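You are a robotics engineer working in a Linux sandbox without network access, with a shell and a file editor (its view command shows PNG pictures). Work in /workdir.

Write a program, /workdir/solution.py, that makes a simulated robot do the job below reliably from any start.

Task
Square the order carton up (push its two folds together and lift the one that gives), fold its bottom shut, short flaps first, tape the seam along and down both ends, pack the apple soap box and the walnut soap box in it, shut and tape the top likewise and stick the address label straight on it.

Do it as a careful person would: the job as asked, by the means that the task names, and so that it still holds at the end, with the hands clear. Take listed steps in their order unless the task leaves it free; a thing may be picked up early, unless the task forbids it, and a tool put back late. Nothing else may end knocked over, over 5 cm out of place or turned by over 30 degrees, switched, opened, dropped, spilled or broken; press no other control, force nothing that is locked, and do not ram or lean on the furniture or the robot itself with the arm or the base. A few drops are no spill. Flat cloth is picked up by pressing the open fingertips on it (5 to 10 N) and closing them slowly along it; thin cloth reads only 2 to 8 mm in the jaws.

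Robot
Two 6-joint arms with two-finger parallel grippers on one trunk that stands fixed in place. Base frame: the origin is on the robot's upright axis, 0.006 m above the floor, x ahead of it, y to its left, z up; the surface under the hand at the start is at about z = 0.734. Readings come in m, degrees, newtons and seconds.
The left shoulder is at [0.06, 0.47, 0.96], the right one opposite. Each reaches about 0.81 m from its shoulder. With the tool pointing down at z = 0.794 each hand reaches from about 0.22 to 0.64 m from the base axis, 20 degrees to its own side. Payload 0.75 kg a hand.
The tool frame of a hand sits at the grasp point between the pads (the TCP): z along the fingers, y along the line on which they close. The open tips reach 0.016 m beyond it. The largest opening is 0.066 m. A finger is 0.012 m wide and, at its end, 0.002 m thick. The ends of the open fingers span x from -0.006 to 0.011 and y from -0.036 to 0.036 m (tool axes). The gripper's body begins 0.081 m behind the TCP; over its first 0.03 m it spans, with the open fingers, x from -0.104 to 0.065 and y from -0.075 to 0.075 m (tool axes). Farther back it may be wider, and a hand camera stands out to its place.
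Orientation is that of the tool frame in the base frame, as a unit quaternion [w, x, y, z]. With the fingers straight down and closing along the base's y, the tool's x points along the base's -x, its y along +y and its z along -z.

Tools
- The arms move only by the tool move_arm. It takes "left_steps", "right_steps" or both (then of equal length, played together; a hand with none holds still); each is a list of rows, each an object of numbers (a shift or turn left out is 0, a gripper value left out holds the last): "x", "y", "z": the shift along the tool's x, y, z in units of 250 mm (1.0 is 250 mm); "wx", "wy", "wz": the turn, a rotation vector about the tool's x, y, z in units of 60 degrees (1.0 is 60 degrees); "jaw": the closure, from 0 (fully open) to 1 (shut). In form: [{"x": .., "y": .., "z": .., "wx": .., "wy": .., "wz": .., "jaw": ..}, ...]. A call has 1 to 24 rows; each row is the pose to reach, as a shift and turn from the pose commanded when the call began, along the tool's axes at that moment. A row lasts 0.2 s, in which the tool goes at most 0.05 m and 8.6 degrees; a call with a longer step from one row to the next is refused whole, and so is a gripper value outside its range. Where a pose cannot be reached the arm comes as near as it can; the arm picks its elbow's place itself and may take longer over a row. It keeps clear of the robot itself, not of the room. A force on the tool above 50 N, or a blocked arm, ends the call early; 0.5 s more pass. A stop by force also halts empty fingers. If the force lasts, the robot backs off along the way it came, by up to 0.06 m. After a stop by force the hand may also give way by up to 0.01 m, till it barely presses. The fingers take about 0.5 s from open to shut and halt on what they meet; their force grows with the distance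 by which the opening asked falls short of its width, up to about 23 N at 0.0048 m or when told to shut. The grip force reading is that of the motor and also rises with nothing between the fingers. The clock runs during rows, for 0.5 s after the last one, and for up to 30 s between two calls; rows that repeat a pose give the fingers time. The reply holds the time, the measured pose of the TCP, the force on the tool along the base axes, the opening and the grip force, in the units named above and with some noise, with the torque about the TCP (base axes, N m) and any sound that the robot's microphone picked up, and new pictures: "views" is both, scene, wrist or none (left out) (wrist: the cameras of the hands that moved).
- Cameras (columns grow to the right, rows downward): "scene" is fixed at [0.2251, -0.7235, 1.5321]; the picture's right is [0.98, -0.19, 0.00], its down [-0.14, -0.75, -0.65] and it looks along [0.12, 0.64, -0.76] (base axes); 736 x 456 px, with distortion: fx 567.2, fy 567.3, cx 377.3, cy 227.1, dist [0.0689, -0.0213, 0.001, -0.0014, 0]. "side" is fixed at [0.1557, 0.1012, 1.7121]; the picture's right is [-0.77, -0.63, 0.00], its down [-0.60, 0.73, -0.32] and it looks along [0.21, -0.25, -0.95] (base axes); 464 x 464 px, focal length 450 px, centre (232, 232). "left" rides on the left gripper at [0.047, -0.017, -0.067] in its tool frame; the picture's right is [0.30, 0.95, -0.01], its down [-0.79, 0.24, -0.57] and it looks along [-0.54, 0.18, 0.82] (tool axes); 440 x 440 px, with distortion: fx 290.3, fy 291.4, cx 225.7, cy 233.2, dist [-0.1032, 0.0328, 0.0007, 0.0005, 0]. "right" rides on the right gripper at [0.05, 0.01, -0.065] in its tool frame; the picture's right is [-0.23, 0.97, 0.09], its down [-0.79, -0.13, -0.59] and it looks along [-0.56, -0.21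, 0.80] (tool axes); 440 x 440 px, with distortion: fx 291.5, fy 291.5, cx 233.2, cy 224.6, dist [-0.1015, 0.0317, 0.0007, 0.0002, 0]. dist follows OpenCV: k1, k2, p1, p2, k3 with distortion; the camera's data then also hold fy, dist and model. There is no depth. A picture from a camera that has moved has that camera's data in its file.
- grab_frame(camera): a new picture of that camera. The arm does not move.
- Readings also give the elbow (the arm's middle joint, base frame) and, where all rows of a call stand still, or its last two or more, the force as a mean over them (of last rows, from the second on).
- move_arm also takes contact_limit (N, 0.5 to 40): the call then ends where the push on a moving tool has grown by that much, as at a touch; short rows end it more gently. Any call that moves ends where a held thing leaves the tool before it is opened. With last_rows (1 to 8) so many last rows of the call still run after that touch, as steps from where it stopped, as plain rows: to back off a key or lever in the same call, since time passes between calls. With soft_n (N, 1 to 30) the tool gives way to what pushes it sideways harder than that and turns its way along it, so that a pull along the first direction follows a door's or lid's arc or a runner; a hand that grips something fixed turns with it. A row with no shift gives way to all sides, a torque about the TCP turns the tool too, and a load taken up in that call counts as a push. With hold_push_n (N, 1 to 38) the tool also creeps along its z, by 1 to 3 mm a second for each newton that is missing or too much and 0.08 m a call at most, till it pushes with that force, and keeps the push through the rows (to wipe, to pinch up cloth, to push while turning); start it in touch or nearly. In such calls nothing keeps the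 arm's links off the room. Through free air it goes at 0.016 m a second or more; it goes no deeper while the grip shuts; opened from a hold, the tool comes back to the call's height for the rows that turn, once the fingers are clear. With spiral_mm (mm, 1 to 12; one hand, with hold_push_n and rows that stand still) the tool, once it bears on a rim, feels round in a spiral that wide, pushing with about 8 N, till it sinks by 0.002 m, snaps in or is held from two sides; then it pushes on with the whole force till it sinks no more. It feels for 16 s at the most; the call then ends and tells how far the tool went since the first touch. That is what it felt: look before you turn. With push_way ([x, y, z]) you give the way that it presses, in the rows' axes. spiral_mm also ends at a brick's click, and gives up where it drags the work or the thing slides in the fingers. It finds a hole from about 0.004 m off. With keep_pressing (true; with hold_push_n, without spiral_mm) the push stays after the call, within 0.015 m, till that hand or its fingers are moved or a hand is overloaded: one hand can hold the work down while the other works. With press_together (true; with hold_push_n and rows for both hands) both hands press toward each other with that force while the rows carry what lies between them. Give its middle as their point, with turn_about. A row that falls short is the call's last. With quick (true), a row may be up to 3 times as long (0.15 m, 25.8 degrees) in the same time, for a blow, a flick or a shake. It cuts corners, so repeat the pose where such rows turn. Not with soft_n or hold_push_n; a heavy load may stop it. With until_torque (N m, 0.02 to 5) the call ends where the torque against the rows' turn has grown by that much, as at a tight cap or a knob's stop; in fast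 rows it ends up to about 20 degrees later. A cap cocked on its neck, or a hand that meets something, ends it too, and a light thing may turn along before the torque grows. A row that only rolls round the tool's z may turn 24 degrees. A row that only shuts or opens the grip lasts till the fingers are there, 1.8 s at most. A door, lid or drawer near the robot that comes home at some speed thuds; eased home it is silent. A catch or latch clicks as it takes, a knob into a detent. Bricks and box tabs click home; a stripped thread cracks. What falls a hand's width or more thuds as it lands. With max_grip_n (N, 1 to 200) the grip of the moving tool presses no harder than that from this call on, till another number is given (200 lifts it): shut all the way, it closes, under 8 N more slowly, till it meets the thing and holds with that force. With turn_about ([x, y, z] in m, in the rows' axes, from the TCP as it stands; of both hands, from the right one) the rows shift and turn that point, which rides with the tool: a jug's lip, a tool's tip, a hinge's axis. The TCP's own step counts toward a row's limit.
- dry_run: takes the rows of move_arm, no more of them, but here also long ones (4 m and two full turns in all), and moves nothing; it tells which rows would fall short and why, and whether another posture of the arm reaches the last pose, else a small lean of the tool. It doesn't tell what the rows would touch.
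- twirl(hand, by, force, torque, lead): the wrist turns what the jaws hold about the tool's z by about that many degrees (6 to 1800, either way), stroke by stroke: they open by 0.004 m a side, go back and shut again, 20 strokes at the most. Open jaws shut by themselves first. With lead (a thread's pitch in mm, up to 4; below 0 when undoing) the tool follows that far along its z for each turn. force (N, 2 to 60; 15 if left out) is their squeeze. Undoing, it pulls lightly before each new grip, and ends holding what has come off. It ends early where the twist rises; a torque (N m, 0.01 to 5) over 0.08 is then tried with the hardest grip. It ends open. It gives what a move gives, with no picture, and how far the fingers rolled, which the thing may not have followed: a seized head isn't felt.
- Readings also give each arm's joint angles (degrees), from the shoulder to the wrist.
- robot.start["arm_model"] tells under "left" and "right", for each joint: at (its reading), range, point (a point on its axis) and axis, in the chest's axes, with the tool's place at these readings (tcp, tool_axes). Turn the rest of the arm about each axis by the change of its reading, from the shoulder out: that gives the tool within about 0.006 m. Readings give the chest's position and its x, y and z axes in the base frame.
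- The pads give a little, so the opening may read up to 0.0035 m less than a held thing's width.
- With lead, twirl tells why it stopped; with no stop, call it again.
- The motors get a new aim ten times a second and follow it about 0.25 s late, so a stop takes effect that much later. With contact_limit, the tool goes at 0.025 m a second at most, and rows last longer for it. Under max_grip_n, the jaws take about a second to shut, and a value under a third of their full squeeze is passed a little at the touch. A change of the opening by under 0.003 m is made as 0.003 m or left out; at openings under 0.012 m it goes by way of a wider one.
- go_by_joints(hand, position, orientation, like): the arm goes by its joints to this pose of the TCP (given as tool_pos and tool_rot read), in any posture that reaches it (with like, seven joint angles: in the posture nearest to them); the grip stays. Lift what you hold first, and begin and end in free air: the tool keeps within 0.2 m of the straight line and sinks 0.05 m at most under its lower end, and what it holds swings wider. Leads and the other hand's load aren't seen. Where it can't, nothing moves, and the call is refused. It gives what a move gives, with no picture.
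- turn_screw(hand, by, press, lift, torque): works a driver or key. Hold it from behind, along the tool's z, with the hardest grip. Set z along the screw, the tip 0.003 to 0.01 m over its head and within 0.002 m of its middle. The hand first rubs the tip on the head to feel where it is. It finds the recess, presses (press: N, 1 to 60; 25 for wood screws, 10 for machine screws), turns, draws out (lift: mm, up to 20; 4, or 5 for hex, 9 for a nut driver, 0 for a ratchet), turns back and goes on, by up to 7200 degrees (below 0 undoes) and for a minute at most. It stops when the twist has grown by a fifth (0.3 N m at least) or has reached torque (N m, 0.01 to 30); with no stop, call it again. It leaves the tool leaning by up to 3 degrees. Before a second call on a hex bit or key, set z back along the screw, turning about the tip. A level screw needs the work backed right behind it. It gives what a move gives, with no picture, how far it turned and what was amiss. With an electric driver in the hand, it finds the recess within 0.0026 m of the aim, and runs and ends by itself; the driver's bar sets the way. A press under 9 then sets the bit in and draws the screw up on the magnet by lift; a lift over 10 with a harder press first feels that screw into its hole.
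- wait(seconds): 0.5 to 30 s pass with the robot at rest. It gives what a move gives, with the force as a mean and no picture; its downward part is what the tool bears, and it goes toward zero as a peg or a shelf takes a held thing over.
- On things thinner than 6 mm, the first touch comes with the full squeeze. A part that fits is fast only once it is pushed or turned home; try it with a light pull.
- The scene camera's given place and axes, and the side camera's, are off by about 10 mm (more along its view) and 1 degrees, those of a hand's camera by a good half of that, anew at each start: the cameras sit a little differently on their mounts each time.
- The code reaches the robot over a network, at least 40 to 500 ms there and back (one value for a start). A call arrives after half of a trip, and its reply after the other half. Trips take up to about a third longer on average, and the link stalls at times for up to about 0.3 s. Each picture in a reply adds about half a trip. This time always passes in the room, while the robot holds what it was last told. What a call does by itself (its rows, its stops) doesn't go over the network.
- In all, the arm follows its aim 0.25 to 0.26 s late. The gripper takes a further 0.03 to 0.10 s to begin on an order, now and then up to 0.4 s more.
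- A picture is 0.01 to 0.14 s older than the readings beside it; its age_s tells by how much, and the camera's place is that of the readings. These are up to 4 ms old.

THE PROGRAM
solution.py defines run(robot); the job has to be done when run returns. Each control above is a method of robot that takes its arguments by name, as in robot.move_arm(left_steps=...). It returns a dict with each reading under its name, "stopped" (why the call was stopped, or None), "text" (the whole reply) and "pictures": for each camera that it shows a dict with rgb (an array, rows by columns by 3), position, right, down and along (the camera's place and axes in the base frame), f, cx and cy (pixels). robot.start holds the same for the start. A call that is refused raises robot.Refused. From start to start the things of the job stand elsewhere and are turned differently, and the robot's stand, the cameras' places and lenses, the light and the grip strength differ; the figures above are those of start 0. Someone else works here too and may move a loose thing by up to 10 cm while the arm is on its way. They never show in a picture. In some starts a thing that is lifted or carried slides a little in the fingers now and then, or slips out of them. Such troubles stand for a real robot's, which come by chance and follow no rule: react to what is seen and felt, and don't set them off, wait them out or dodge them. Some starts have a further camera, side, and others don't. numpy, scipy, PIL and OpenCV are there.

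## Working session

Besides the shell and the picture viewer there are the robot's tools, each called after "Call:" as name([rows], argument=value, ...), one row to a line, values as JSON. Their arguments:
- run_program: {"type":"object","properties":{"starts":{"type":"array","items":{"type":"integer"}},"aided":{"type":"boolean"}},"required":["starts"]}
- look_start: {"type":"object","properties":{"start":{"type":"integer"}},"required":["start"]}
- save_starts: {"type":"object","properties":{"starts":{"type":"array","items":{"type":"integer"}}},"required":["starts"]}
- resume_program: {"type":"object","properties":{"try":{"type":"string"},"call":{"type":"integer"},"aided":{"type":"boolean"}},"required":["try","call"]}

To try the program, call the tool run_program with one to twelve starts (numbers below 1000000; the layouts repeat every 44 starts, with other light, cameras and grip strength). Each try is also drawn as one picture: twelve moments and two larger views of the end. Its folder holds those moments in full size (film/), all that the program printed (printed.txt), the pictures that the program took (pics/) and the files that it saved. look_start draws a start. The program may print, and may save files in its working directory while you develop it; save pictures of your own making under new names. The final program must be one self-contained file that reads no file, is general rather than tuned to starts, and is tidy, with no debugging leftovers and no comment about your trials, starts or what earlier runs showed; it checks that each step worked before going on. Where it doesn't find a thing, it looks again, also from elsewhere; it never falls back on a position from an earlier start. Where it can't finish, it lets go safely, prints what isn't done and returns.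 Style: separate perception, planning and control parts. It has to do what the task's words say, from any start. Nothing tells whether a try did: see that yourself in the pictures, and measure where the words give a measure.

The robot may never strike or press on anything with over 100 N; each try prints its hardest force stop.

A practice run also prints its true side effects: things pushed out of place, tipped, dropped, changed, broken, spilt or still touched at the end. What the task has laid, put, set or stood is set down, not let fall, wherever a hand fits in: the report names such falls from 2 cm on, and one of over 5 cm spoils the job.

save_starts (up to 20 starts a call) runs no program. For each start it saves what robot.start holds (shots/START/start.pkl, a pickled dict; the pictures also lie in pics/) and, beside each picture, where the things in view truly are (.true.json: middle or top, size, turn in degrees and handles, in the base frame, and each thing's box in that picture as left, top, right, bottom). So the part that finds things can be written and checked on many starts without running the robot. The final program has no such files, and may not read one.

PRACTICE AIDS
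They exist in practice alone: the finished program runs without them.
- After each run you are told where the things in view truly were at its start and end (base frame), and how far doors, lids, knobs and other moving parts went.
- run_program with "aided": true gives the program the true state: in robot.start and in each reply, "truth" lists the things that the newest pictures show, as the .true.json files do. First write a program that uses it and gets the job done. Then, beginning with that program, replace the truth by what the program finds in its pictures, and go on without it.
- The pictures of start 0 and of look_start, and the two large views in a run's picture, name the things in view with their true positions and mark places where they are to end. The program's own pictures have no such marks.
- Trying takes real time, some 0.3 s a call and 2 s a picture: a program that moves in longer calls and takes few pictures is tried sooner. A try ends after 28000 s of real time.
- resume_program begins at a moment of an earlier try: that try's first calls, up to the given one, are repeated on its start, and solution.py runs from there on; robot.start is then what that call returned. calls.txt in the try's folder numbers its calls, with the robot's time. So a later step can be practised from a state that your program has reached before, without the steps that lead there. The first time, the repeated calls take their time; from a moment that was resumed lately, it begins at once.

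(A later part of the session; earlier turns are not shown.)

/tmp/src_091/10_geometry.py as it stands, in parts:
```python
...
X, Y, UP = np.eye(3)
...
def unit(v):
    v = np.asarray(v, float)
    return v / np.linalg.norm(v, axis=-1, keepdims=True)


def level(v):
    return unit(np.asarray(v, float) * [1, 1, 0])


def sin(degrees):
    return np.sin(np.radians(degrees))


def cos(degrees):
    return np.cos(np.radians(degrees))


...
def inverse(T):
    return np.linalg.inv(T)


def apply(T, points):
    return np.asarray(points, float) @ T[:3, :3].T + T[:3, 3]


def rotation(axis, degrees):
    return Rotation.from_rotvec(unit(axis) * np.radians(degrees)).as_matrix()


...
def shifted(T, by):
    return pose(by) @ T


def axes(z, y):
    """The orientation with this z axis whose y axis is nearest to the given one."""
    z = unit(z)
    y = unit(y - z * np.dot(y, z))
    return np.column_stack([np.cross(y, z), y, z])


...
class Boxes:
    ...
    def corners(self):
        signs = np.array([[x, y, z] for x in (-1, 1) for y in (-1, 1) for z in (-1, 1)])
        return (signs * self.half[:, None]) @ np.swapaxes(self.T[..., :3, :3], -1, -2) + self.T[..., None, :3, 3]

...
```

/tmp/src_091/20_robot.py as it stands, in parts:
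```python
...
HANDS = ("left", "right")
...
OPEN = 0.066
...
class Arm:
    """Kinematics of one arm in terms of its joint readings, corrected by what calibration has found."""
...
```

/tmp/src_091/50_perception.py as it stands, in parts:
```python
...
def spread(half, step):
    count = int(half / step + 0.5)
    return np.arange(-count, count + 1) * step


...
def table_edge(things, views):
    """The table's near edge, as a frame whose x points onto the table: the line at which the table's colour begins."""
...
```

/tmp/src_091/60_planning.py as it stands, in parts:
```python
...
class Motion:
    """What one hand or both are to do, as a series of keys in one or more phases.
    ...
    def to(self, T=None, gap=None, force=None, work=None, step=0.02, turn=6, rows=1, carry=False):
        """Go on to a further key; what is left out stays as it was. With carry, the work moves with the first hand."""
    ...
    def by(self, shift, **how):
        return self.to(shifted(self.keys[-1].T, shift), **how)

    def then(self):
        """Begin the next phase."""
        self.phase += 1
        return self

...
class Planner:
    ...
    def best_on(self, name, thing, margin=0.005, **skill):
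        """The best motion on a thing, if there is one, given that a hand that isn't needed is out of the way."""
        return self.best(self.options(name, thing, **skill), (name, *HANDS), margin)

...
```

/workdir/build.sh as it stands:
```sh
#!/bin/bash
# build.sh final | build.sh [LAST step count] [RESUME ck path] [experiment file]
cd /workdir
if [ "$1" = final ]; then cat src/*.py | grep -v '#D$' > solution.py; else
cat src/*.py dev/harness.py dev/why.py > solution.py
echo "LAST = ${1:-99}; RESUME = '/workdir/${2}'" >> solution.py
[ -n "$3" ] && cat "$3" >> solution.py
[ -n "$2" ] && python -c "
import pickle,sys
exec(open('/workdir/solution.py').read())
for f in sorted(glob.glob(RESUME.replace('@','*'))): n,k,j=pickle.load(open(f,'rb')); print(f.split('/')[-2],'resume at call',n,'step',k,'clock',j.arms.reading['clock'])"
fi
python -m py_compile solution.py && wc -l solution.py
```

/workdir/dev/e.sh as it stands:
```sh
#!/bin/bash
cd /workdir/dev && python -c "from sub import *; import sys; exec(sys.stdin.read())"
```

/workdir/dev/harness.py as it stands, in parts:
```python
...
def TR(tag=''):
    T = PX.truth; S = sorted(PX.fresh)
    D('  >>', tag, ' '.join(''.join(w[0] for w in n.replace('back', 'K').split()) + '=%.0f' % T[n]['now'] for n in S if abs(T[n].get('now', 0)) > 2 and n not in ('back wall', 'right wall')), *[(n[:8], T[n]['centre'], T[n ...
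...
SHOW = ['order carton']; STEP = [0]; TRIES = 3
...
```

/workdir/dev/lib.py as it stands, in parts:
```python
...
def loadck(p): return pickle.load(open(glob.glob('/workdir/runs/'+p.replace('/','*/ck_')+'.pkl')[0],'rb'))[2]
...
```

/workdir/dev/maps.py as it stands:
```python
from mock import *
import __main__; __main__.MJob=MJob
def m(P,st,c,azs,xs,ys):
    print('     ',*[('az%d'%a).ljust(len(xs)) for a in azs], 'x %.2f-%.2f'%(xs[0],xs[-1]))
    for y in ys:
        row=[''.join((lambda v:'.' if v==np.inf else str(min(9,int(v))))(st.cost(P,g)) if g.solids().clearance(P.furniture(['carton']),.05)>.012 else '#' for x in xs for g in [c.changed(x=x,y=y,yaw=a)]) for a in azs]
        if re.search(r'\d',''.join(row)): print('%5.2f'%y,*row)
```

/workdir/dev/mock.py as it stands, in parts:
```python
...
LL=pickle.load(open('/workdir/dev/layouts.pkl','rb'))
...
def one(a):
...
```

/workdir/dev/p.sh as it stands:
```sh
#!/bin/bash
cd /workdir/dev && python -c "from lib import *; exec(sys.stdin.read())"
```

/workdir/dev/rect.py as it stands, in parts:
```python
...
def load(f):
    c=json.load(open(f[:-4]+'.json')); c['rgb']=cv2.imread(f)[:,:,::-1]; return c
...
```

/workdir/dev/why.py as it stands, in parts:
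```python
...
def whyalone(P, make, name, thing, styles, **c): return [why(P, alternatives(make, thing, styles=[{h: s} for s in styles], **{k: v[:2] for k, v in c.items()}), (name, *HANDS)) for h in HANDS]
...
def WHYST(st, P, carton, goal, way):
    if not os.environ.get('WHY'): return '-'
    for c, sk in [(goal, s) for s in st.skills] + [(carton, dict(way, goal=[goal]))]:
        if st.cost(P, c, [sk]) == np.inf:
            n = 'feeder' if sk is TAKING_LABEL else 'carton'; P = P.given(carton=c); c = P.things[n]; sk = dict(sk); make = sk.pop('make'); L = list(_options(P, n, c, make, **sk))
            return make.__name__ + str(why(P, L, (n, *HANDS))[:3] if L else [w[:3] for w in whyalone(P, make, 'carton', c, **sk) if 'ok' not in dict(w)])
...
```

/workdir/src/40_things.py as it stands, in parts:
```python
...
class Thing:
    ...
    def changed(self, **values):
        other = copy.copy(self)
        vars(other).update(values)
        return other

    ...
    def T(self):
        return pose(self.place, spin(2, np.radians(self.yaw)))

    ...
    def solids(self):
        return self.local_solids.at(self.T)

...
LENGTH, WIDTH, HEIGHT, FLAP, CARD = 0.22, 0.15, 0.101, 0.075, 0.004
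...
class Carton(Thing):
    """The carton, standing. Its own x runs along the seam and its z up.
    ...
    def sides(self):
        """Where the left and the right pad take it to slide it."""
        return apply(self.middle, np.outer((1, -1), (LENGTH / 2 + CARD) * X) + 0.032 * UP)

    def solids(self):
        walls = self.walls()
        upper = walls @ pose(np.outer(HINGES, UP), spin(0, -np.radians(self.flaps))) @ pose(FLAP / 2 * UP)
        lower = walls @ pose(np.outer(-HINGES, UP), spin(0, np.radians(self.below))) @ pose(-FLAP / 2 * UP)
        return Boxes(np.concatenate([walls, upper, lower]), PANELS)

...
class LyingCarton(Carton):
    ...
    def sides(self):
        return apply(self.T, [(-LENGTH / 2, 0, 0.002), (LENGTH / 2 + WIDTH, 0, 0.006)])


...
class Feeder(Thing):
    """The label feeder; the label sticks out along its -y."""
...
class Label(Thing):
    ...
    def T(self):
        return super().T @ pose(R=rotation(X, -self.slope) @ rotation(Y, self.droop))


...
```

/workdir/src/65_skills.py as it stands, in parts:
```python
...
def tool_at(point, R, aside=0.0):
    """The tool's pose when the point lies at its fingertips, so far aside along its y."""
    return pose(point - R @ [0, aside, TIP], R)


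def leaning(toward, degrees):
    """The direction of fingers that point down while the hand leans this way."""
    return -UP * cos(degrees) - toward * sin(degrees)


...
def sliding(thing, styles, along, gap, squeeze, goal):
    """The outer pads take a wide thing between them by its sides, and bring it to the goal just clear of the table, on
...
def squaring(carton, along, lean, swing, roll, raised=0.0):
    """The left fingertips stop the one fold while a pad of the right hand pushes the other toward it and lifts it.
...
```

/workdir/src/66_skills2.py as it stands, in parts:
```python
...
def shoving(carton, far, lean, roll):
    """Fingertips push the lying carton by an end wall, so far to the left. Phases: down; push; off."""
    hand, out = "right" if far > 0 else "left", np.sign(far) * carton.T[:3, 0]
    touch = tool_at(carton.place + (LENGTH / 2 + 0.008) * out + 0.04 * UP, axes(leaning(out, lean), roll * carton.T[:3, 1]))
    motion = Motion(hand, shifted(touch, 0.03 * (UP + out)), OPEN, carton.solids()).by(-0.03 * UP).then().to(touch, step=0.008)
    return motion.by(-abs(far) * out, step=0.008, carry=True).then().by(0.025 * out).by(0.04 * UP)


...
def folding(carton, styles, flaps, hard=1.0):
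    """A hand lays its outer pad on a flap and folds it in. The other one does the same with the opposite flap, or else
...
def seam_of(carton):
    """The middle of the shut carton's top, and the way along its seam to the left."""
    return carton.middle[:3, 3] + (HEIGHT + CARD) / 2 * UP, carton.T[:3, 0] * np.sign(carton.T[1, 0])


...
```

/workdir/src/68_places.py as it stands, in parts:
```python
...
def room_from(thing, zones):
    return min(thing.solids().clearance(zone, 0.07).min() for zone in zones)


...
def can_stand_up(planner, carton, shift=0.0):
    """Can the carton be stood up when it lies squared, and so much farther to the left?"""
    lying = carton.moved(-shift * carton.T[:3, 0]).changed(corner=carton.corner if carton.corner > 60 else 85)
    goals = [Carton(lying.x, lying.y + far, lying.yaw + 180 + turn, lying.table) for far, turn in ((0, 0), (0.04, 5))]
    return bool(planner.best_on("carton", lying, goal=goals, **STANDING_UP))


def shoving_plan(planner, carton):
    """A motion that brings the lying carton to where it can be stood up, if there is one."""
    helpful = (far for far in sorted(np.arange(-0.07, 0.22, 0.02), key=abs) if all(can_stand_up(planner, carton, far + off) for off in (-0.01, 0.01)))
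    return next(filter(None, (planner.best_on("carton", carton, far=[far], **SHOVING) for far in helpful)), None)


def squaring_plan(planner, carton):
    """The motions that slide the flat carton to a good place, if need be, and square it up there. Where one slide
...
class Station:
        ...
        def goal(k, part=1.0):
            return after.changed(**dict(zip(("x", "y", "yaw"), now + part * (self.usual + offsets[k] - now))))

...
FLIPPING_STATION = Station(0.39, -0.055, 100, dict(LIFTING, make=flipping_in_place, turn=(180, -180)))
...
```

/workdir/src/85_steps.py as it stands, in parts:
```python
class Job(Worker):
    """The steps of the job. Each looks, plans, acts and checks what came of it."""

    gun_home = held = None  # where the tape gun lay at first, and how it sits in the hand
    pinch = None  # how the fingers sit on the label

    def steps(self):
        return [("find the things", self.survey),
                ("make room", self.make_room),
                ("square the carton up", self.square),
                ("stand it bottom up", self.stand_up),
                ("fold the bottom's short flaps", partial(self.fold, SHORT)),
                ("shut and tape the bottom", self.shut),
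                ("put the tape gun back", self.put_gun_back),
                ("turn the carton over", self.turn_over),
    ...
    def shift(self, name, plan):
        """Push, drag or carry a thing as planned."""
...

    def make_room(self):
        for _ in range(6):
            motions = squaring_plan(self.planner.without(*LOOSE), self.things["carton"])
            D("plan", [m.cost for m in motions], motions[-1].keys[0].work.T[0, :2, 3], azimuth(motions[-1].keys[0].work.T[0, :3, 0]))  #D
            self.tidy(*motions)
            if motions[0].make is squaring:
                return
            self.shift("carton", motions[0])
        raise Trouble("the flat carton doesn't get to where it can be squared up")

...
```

View /workdir/runs/092_start44/film.png

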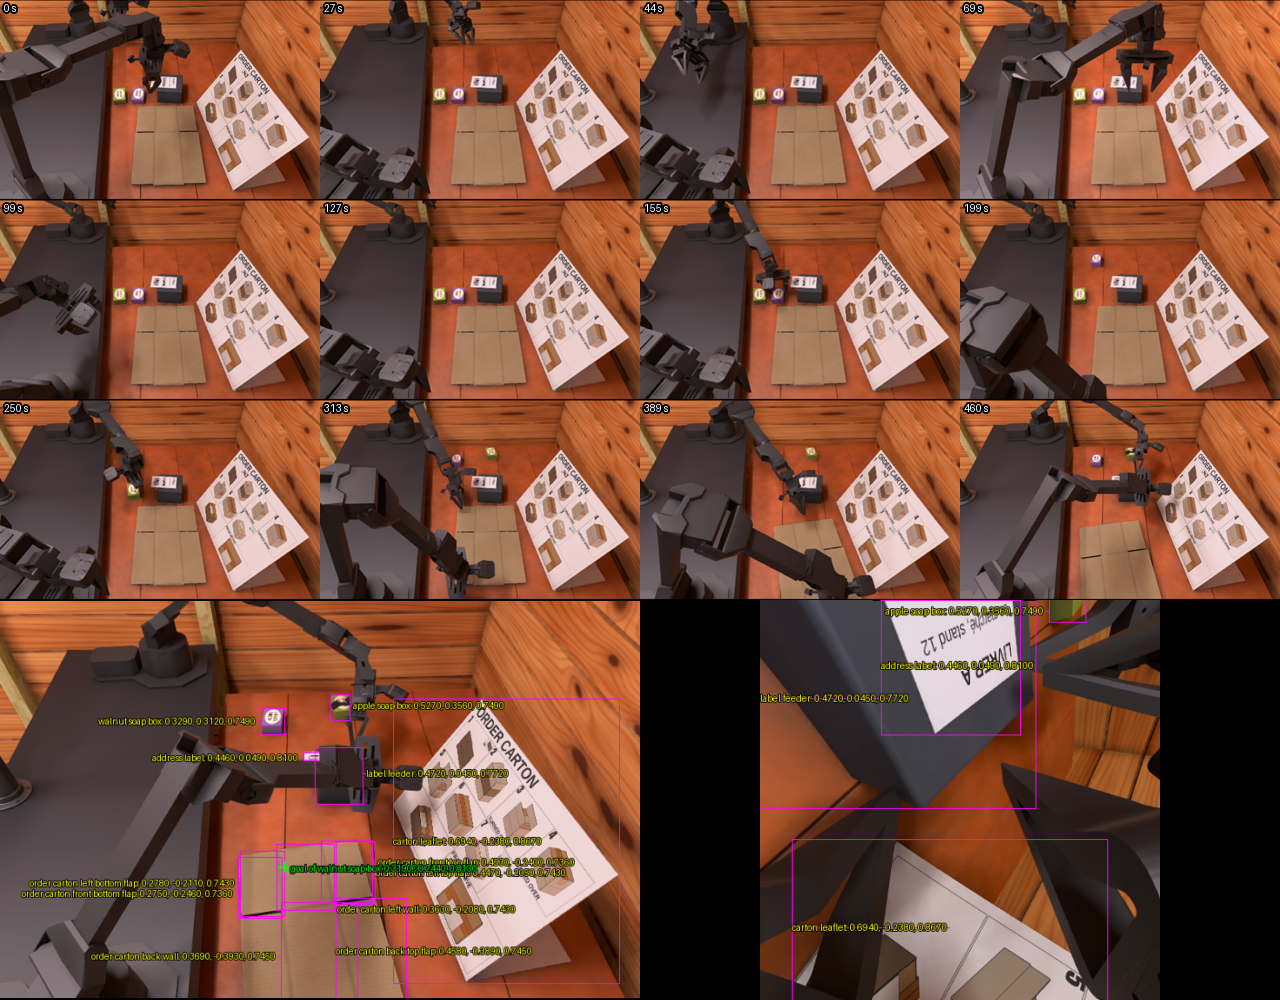

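```bash
cd /workdir && dev/e.sh <<'EOF'
sub(40,'''    def sides(self):
        return apply(self.T, [(-0.0595, 0.005, 0.052), (0.0595, 0.005, 0.052)])

''','')
cut(65,'def sliding(','def squaring(','''def sliding(carton, styles, along, goal):
    """The outer pads take the carton between them by its sides, and bring it to the goal just clear of the table, on
    which a fingertip would jam.

    A hand's style is its lean outward, its tilt along the side and its roll. Phases: down beside it; over; off.
    """
    flat, spots = isinstance(carton, LyingCarton), dict(zip(HANDS, carton.sides() + along * carton.T[:3, 1]))
    leftward, above = seam_of(carton)[1], 0.05 if flat else 0.022 + (carton.solids().corners() - spots["left"])[..., 2].max()
    touch, outward, cost = [], np.outer([-Arm(hand).sign for hand in styles], leftward), goal.cost + 3 * abs(along)
    for (hand, (lean, tilt, roll)), out in zip(styles.items(), outward):
        R = rotation(out * cos(lean) - UP * sin(lean) if flat else out, Arm(hand).sign * tilt) @ axes(leaning(out, lean), roll * out)
        touch.append(tool_at(spots[hand] + 0.004 * abs(sin(tilt)) * UP, R, roll * OPEN / 2))
        cost += (0.06 if flat and hand == "right" else 0.01) * (lean - 16) + 0.015 * abs(tilt)
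    motion = Motion(styles, shifted(touch, (0.009 if flat else 0.013) * outward + above * UP), OPEN, carton.solids(), cost=cost)
    motion.by((0.004 - above) * UP, step=0.01).then().by(-0.004 * UP, rows=2).to(shifted(touch, 0.008 * flat * leftward), rows=5)
    motion.to(force=(-6 if flat else -8) * outward, rows=4).by(0.012 * UP, step=0.003)
    motion.to(shifted(goal.T @ inverse(carton.T) @ touch, 0.012 * UP), step=0.007, turn=2, carry=True).then()
    return motion.by(-0.009 * UP, step=0.003).to(force=0, rows=4).by(0.012 * outward + 0.003 * UP, rows=3).by(above * UP)


SLIDING = dict(make=sliding, along=[0], styles=list(product((22, 33), spread(30, 15), (1, -1))))
SLIDING_FLAT = dict(make=sliding, along=(0, -0.1, 0.1), styles=list(product((16, 30, 42), (0, -20, 20, 40), (1, -1))))


''')
cut(66,'def shoving(','def folding(','''def shoving(thing, hand, spot, way, gap, lean, roll):
    """Two fingertips push a thing from a spot at its side, as far as way goes. Phases: down; push; off."""
    out = -unit(way)
    touch = tool_at(apply(thing.T, spot), axes(leaning(out, lean), roll * np.cross(UP, out)))
    motion = Motion(hand, shifted(touch, 0.03 * (UP + out)), gap, thing.solids()).by(-0.03 * UP).then().to(touch, step=0.008)
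    return motion.by(way, step=0.008, carry=True).then().by(0.04 * out, step=0.01).by(0.04 * UP)


SHOVING = dict(make=shoving, lean=(35, 45, 55), roll=(1, -1))


''')
cut(68,'def shoving_plan(','def squaring_plan(','''def shoving_plan(planner, carton):
    """A motion that brings the lying carton to where it can be stood up, if there is one."""
    for far in sorted(np.arange(-0.07, 0.22, 0.02), key=abs):
        if all(can_stand_up(planner, carton, far + off) for off in (-0.01, 0.01)):
            hand, spot = "right" if far > 0 else "left", (np.sign(far) * (LENGTH / 2 + 0.008), 0, 0.04)
            motion = planner.best_on("carton", carton, hand=[hand], spot=[spot], way=[-far * carton.T[:3, 0]], gap=[OPEN], **SHOVING)
            if motion:
                return motion
    return None


def nudging_plan(planner, feeder):
    """Where the feeder leaves no room for packing: a motion that pushes it back a little by its corner."""
    corner = (0.051, -0.041, 0.025)
    if room_from(Carton(0.32, -0.04, 95, feeder.table), [feeder.solids()]) < 0:
        way = 0.04 * level(feeder.place - apply(feeder.T, corner))
        return planner.best_on("feeder", feeder, hand=HANDS, spot=[corner], way=[way], gap=[0.022], **SHOVING)
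    return None


''')
EOF
cat > /tmp/exp.py <<'EOF'
def experiment(job):
    SHOW[:] = ['label feeder', 'address label']
    job.shift('feeder', nudging_plan(job.planner, job.things['feeder'])); TR()
EOF
./build.sh 0 runs/090_start44/ck_2.pkl /tmp/exp.py;  dev/p.sh <<'EOF'
from maps import *
print([(s,round(float(room_from(Carton(0.32, -0.04, 95, LL[s]['feeder'][3]), [Feeder(*LL[s]['feeder']).solids()])),3)) for s in (0,18,7,9,10,6,16,19,20,5)])
j=loadck('090_start44/2'); p=nudging_plan(j.planner,j.things['feeder']); print(p and (p.choice,p.cost))
EOF
```

```text
090_start44 resume at call 190 step 2 clock 432.6
2792 solution.py
[(0, -0.001), (18, 0.015), (7, 0.052), (9, 0.061), (10, 0.052), (6, 0.061), (16, 0.07), (19, 0.034), (20, 0.068), (5, 0.038)]
({'hand': 'right', 'spot': (0.051, -0.041, 0.025), 'way': array([ 0.0311,  0.0252, -0.    ]), 'gap': 0.022, 'lean': 45, 'roll': -1}, np.float64(1.0628092884428522))
```

Call:
resume_program(try="090_start44", call=190, aided=true)

```text
start 44: the program ran to its end; ended at 455 s after 17 calls; force stops 0; side effects: none; picture: runs/093_start44/film.png
truly, at the start (base frame, m): order carton middle [0.43, -0.149, 0.736], turned -96.0 degrees; apple soap box middle [0.237, 0.041, 0.749], turned -89.0 degrees; order carton inside top [0.386, -0.144, 0.813], turned -96.0 degrees; walnut soap box middle [0.324, 0.032, 0.749], turned -99.0 degrees; address label middle [0.444, 0.044, 0.81], turned -102.0 degrees; order carton front bottom flap middle [0.342, -0.139, 0.736], turned to 0.0 degrees (shut 90.0, open 0.0); order carton left bottom flap middle [0.349, -0.105, 0.743], turned to 0.0 degrees (shut 90.0, open 0.0); order carton back bottom flap middle [0.325, -0.288, 0.745], turned to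 0.0 degrees (shut 90.0, open 0.0); order carton left wall middle [0.434, -0.114, 0.743], turned to 2.0 degrees (shut 90.0, open 0.0); order carton back wall middle [0.413, -0.298, 0.745], turned to 178.0 degrees (shut 90.0, open 0.0); order carton right bottom flap middle [0.325, -0.323, 0.739], turned to -0.0 degrees (shut 90.0, open 0.0); order carton right wall middle [0.409, -0.333, 0.739], turned to 2.0 degrees (shut 90.0, open 0.0); order carton front top flap middle [0.518, -0.159, 0.736], turned to 0.0 degrees (shut 90.0, open 0.0); order carton left top flap middle [0.518, -0.124, 0.743], turned to 0.0 degrees (shut 90.0, open 0.0); order carton back top flap middle [0.501, -0.308, 0.745], turned to 0.0 degrees (shut 90.0, open 0.0); label feeder middle [0.47, 0.039, 0.772], turned -102.0 degrees
truly, at the end (base frame, m): apple soap box middle [0.527, 0.356, 0.749], turned -88.0 degrees; order carton inside top [0.319, -0.244, 0.813], turned -88.0 degrees; walnut soap box middle [0.329, 0.312, 0.749], turned -99.0 degrees; address label middle [0.48, 0.078, 0.81], turned -107.0 degrees; label feeder middle [0.505, 0.071, 0.772], turned -107.0 degrees; order carton left top flap middle [0.447, -0.205, 0.743], turned to 0.0 degrees (shut 90.0, open 0.0); order carton left wall middle [0.363, -0.208, 0.743], turned to 2.0 degrees (shut 90.0, open 0.0); order carton front top flap middle [0.453, -0.24, 0.736], turned to 0.4 degrees (shut 90.0, open 0.0); order carton left bottom flap middle [0.278, -0.211, 0.743], turned to 0.0 degrees (shut 90.0, open 0.0); order carton front bottom flap middle [0.275, -0.246, 0.736], turned to 0.1 degrees (shut 90.0, open 0.0); carton leaflet middle [0.694, -0.238, 0.867], turned -87.0 degrees; order carton back top flap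 middle [0.458, -0.389, 0.745], turned to 0.0 degrees (shut 90.0, open 0.0); order carton back wall middle [0.369, -0.393, 0.745], turned to 178.0 degrees (shut 90.0, open 0.0); order carton back bottom flap middle [0.28, -0.396, 0.745], turned to 0.0 degrees (shut 90.0, open 0.0)
truly, parts that move: order carton front bottom flap turns from 90 (shut) to 0 (open) degrees: 0 at the start, 0 to 0.1 on the way, 0.1 at the end; order carton left bottom flap turns from 90 (shut) to 0 (open) degrees: 0 at the start, 0 to 0 on the way, 0 at the end; order carton back bottom flap turns from 90 (shut) to 0 (open) degrees: 0 at the start, 0 to 0 on the way, 0 at the end; order carton left wall turns from 90 (shut) to 0 (open) degrees: 2 at the start, 2 to 2 on the way, 2 at the end; order carton back wall turns from 90 (shut) to 0 (open) degrees: 178 at the start, 178 to 178 on the way, 178 at the end; order carton right bottom flap turns from 90 (shut) to 0 (open) degrees: -0 at the start, -0 to -0 on the way, -0 at the end; order carton right wall turns from 90 (shut) to 0 (open) degrees: 2 at the start, 2 to 2 on the way, 2 at the end; order carton front top flap turns from 90 (shut) to 0 (open) degrees: 0 at the start, 0 to 0.4 on the way, 0.4 at the end
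clock 453 calls 207 cpu 1 MB 185
```

```bash
cd /workdir && cut -c1-220 runs/093_start44/dbg.txt | head -12
```

```text
190 433s move the feeder {'hand': 'right', 'gap': 0.022, 'lean': 45, 'roll': -1} 1.063
194 437s   see feeder {'x': 0.466, 'y': 0.042, 'yaw': -102.0, 'table': 0.734} agr [(0.52, 137), (0.48, 115), (0.59, 54)] res 0.80 err [-4.  3. -1.] 0.0
201 448s    r [0.426 0.021 0.758] err [-13.   1. -11.] 1deg F [-9.3, -9.6, 3.6] gap 0.024
203 451s    r [0.434 0.025 0.76 ] err [-23.  13.  -9.] 2deg F [-4.0, 4.8, -6.6] gap 0.024
207 453s   see feeder {'x': 0.501, 'y': 0.074, 'yaw': -106.5, 'table': 0.734} agr [(0.59, 140), (0.49, 113), (0.64, 54)] res 0.88 err [-4.  3. -1.] 0.5
207 453s   >>   ('label fe', [0.505, 0.071, 0.772], -107.0, 0) ('address ', [0.48, 0.078, 0.81], -107.0, 0)
```

```bash
cd /workdir && dev/e.sh <<'EOF'
sub(68,'corner = (0.051, -0.041, 0.025)','corner = (0.051, -0.041, 0.028)')
sub(68,'[feeder.solids()]) < 0:','[feeder.solids()]) < 0.008:')
sub(68,'way = 0.04 * level','way = 0.032 * level')
sub(85,'''            if motions[0].make is squaring:
                return
''','''            if motions[0].make is squaring:
                return self.nudge_feeder()
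''')
sub(85,'''    def make_room(self):
''','''    def nudge_feeder(self):
        plan = not self.nudged and nudging_plan(self.planner, self.things["feeder"])
        if plan:
            self.nudged = True
            self.shift("feeder", plan)

    def make_room(self):
''')
sub(85,'''    pinch = None  # how the fingers sit on the label
''','''    pinch = None  # how the fingers sit on the label
    nudged = False  # the feeder is pushed once at most, so that it stays about where it stood
''')
EOF
cd dev; time G='feeder' python mock.py 0 3 0 18 | cut -c1-200; time G='slid' python mock.py 3 16 | sed 's/err [^|]*//g' | cut -c1-260
```

```text
 0 210s cpu70 move the feeder [right, 0.022, 45, -1] 1.1
18 139s cpu16 
Still running in the background as job /tmp/bash_jobs.1000/da2e355f7c5d (pid 19246).
real	1m10.170s
user	1m25.466s
sys	0m0.156s
```

```bash
cat /tmp/bash_jobs.1000/da2e355f7c5d/stdout | sed 's/slid //g; s/\.0 / /g; s/\[ /[/g'
```

```text
 0 210s cpu70 move the feeder [right, 0.022, 45, -1] 1.1
18 139s cpu16 
 0 922s cpu35 [0.39 -0.1 ] 138 | [0.32 -0.11] 92 | [0.39 -0.12] 138 
 1 790s cpu33 [0.39 -0.1 ] 138 | [0.39 -0.06] 100 | [0.39 -0.12] 138 
 2 807s cpu33 [0.42 -0.1 ] 138 | [0.39 -0.06] 100 | [0.42 -0.1 ] 138 
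 3 833s cpu32 [0.42 -0.1 ] 138 | [0.39 -0.06] 100 | [0.42 -0.1 ] 138 
 4 840s cpu29 [0.42 -0.1 ] 138 | [0.39 -0.06] 100 | [0.42 -0.1 ] 138 
 5 891s cpu39 [0.42 -0.1 ] 138 | [0.34 -0.08] 100 | [0.42 -0.1 ] 138 
 6 876s cpu28 [0.42 -0.1 ] 138 | [0.34 -0.06] 100 | [0.42 -0.1 ] 138 
 7 856s cpu29 [0.39 -0.1 ] 138 | [0.34 -0.06] 100 | [0.42 -0.1 ] 138 | [0.38 -0.13] 140 
 8 823s cpu28 [0.42 -0.1 ] 138 | [0.39 -0.06] 100 | [0.42 -0.1 ] 138 
 9 847s cpu28 [0.42 -0.1 ] 138 | [0.34 -0.06] 100 | [0.42 -0.1 ] 138 
10 879s cpu27 [0.42 -0.1 ] 138 | [0.36 -0.08] 100 | [0.42 -0.1 ] 138 
11 821s cpu28 [0.42 -0.1 ] 138 | [0.36 -0.06] 100 | [0.42 -0.1 ] 138 
12 855s cpu32 [0.42 -0.1 ] 138 | [0.39 -0.06] 100 | [0.42 -0.1 ] 138 
13 842s cpu28 [0.42 -0.1 ] 138 | [0.39 -0.06] 100 | [0.42 -0.1 ] 138 
14 853s cpu28 [0.37 -0.1 ] 138 | [0.36 -0.06] 100 | [0.39 -0.12] 138 
15 856s cpu30 [0.42 -0.1 ] 138 | [0.36 -0.06] 100 | [0.42 -0.1 ] 138 
16 866s cpu29 [0.42 -0.1 ] 138 | [0.36 -0.06] 100 | [0.42 -0.1 ] 138 
17 813s cpu27 [0.42 -0.1 ] 138 | [0.39 -0.06] 100 | [0.42 -0.1 ] 138 
18 885s cpu29 [0.39 -0.12] 138 | [0.32 -0.08] 92 | [0.39 -0.12] 138 
19 880s cpu29 [0.42 -0.1 ] 138 | [0.36 -0.06] 100 | [0.42 -0.1 ] 138 
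20 898s cpu28 [0.42 -0.1 ] 138 | [0.36 -0.06] 100 | [0.42 -0.1 ] 138 
21 822s cpu28 [0.42 -0.1 ] 138 | [0.39 -0.06] 100 | [0.42 -0.1 ] 138 
22 808s cpu29 [0.42 -0.1 ] 138 | [0.39 -0.06] 100 | [0.42 -0.1 ] 138 
23 845s cpu29 [0.42 -0.1 ] 138 | [0.39 -0.06] 100 | [0.42 -0.1 ] 138 
24 857s cpu30 [0.42 -0.1 ] 138 | [0.39 -0.06] 100 | [0.42 -0.1 ] 138 
25 865s cpu38 [0.42 -0.1 ] 138 | [0.39 -0.06] 100 | [0.42 -0.1 ] 138 
26 866s cpu30 [0.39 -0.1 ] 138 | [0.39 -0.06] 100 | [0.42 -0.1 ] 138 
27 849s cpu31 [0.42 -0.1 ] 138 | [0.36 -0.08] 100 | [0.42 -0.1 ] 138 
28 807s cpu30 [0.42 -0.1 ] 138 | [0.39 -0.06] 100 | [0.42 -0.1 ] 138 
29 849s cpu30 [0.42 -0.1 ] 138 | [0.36 -0.06] 100 | [0.42 -0.1 ] 138 
30 860s cpu30 [0.42 -0.1 ] 138 | [0.42 -0.06] 100 | [0.42 -0.1 ] 138 
31 861s cpu35 [0.42 -0.1 ] 138 | [0.39 -0.08] 108 | [0.42 -0.1 ] 138 
32 390s cpu42 [0.42 -0.1 ] 138 | TROUBLE 7 no place to work on the carton
33 813s cpu36 [0.42 -0.1 ] 138 | [0.39 -0.06] 100 | [0.42 -0.1 ] 138 
34 836s cpu37 [0.39 -0.1 ] 138 | [0.36 -0.06] 100 | [0.42 -0.1 ] 138 
35 881s cpu36 [0.42 -0.1 ] 138 | [0.39 -0.06] 100 | [0.42 -0.1 ] 138 
36 847s cpu35 [0.42 -0.1 ] 138 | [0.39 -0.06] 100 | [0.42 -0.1 ] 138 
37 837s cpu35 [0.42 -0.1 ] 138 | [0.39 -0.06] 100 | [0.42 -0.1 ] 138 
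38 792s cpu33 [0.39 -0.1 ] 138 | [0.39 -0.06] 100 | [0.42 -0.1 ] 138 
39 855s cpu38 [0.42 -0.1 ] 138 | [0.39 -0.06] 100 | [0.42 -0.1 ] 138 
```

```bash
cd /workdir && grep -n "^def " dev/why.py; dev/p.sh <<'EOF'
from maps import *
j=pickle.load(open('/tmp/fail_32.pkl','rb')); c=j.things['carton']; P=j.planner
print({n:(round(float(t.x),3),round(float(t.y),3),round(t.yaw)) for n,t in j.things.items()}, P.table_edge[0,3])
m(P,FLIPPING_STATION,c,(84,92,100,108,116),np.arange(.28,.48,.02),np.arange(-.02,-.22,-.02))
print(WHYST(FLIPPING_STATION,P,c,c.changed(x=.39,y=-.055,yaw=100),SLIDING))
print(whyalone(P,'carton',c,goal=[c.changed(x=.39,y=-.055,yaw=100)],**SLIDING))
EOF
```

```text
3:def why1(P, m, without=(), margin=0.005):
22:def why(P, motions, without=(), margin=0.005): return Counter(why1(P, m, without, margin) for m in motions).most_common(30)
24:def choose(s, purpose, motions, without=(), margin=0.005):
30:def whyalone(P, make, name, thing, styles, **c): return [why(P, alternatives(make, thing, styles=[{h: s} for s in styles], **{k: v[:2] for k, v in c.items()}), (name, *HANDS)) for h in HANDS]
31:def options(s, name, thing, make, **c):
36:def WHYST(st, P, carton, goal, way):
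43:def route(s, hand, goal, gap, **k):
{'carton': (0.421, -0.094, 140), 'leaflet': (0.842, -0.031, -77), 'feeder': (0.427, 0.241, -60), 'apple': (0.358, 0.39, -75), 'walnut': (0.558, 0.271, -156), 'gun': (0.469, -0.521, -4)} 0.1788684600873221
      az84       az92       az100      az108      az116      x 0.28-0.46
-0.10 #......... #3........ ##........ ##........ ###....2..
-0.12 #......... #23....... ##.22..... ##...22... ###....2..
-0.14 #......... #23....... ##.22..... ##...223.. ###....2..
-0.16 #......... #222...... ##.222.... ##...3.... ###....2..
-0.18 #......... #222...... ##.222.... ##........ ###.......
-0.20 #.3....... #2222..... ##..22.... ##........ ###.......
-Traceback (most recent call last):
  File "<string>", line 1, in <module>
    from lib import *; exec(sys.stdin.read())
                       ~~~~^^^^^^^^^^^^^^^^^^
  File "<string>", line 6, in <module>
TypeError: whyalone() got multiple values for argument 'make'
```

```bash
cd /workdir && dev/e.sh <<'EOF'
sub(68,'key=roughly)[:60] if','key=roughly) if')
sub(68,'product(spread(0.1, 0.025), spread(0.075, 0.025), spread(16, 8))','product(spread(0.1, 0.025), spread(0.1, 0.025), spread(16, 8))')
EOF
cd dev;  time G='slid' python mock.py 3 16 32 5 | sed 's/err [^|]*//g' | cut -c1-260; cd ..; ./build.sh
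```

```text
32 891s cpu87 slid [ 0.42 -0.1 ] 138.0 | slid [ 0.42 -0.11] 116.0 | slid [ 0.42 -0.1 ] 138.0 
 5 891s cpu40 slid [ 0.42 -0.1 ] 138.0 | slid [ 0.34 -0.08] 100.0 | slid [ 0.42 -0.1 ] 138.0 
2796 solution.py
real	1m27.634s
user	2m7.012s
sys	0m0.221s
```

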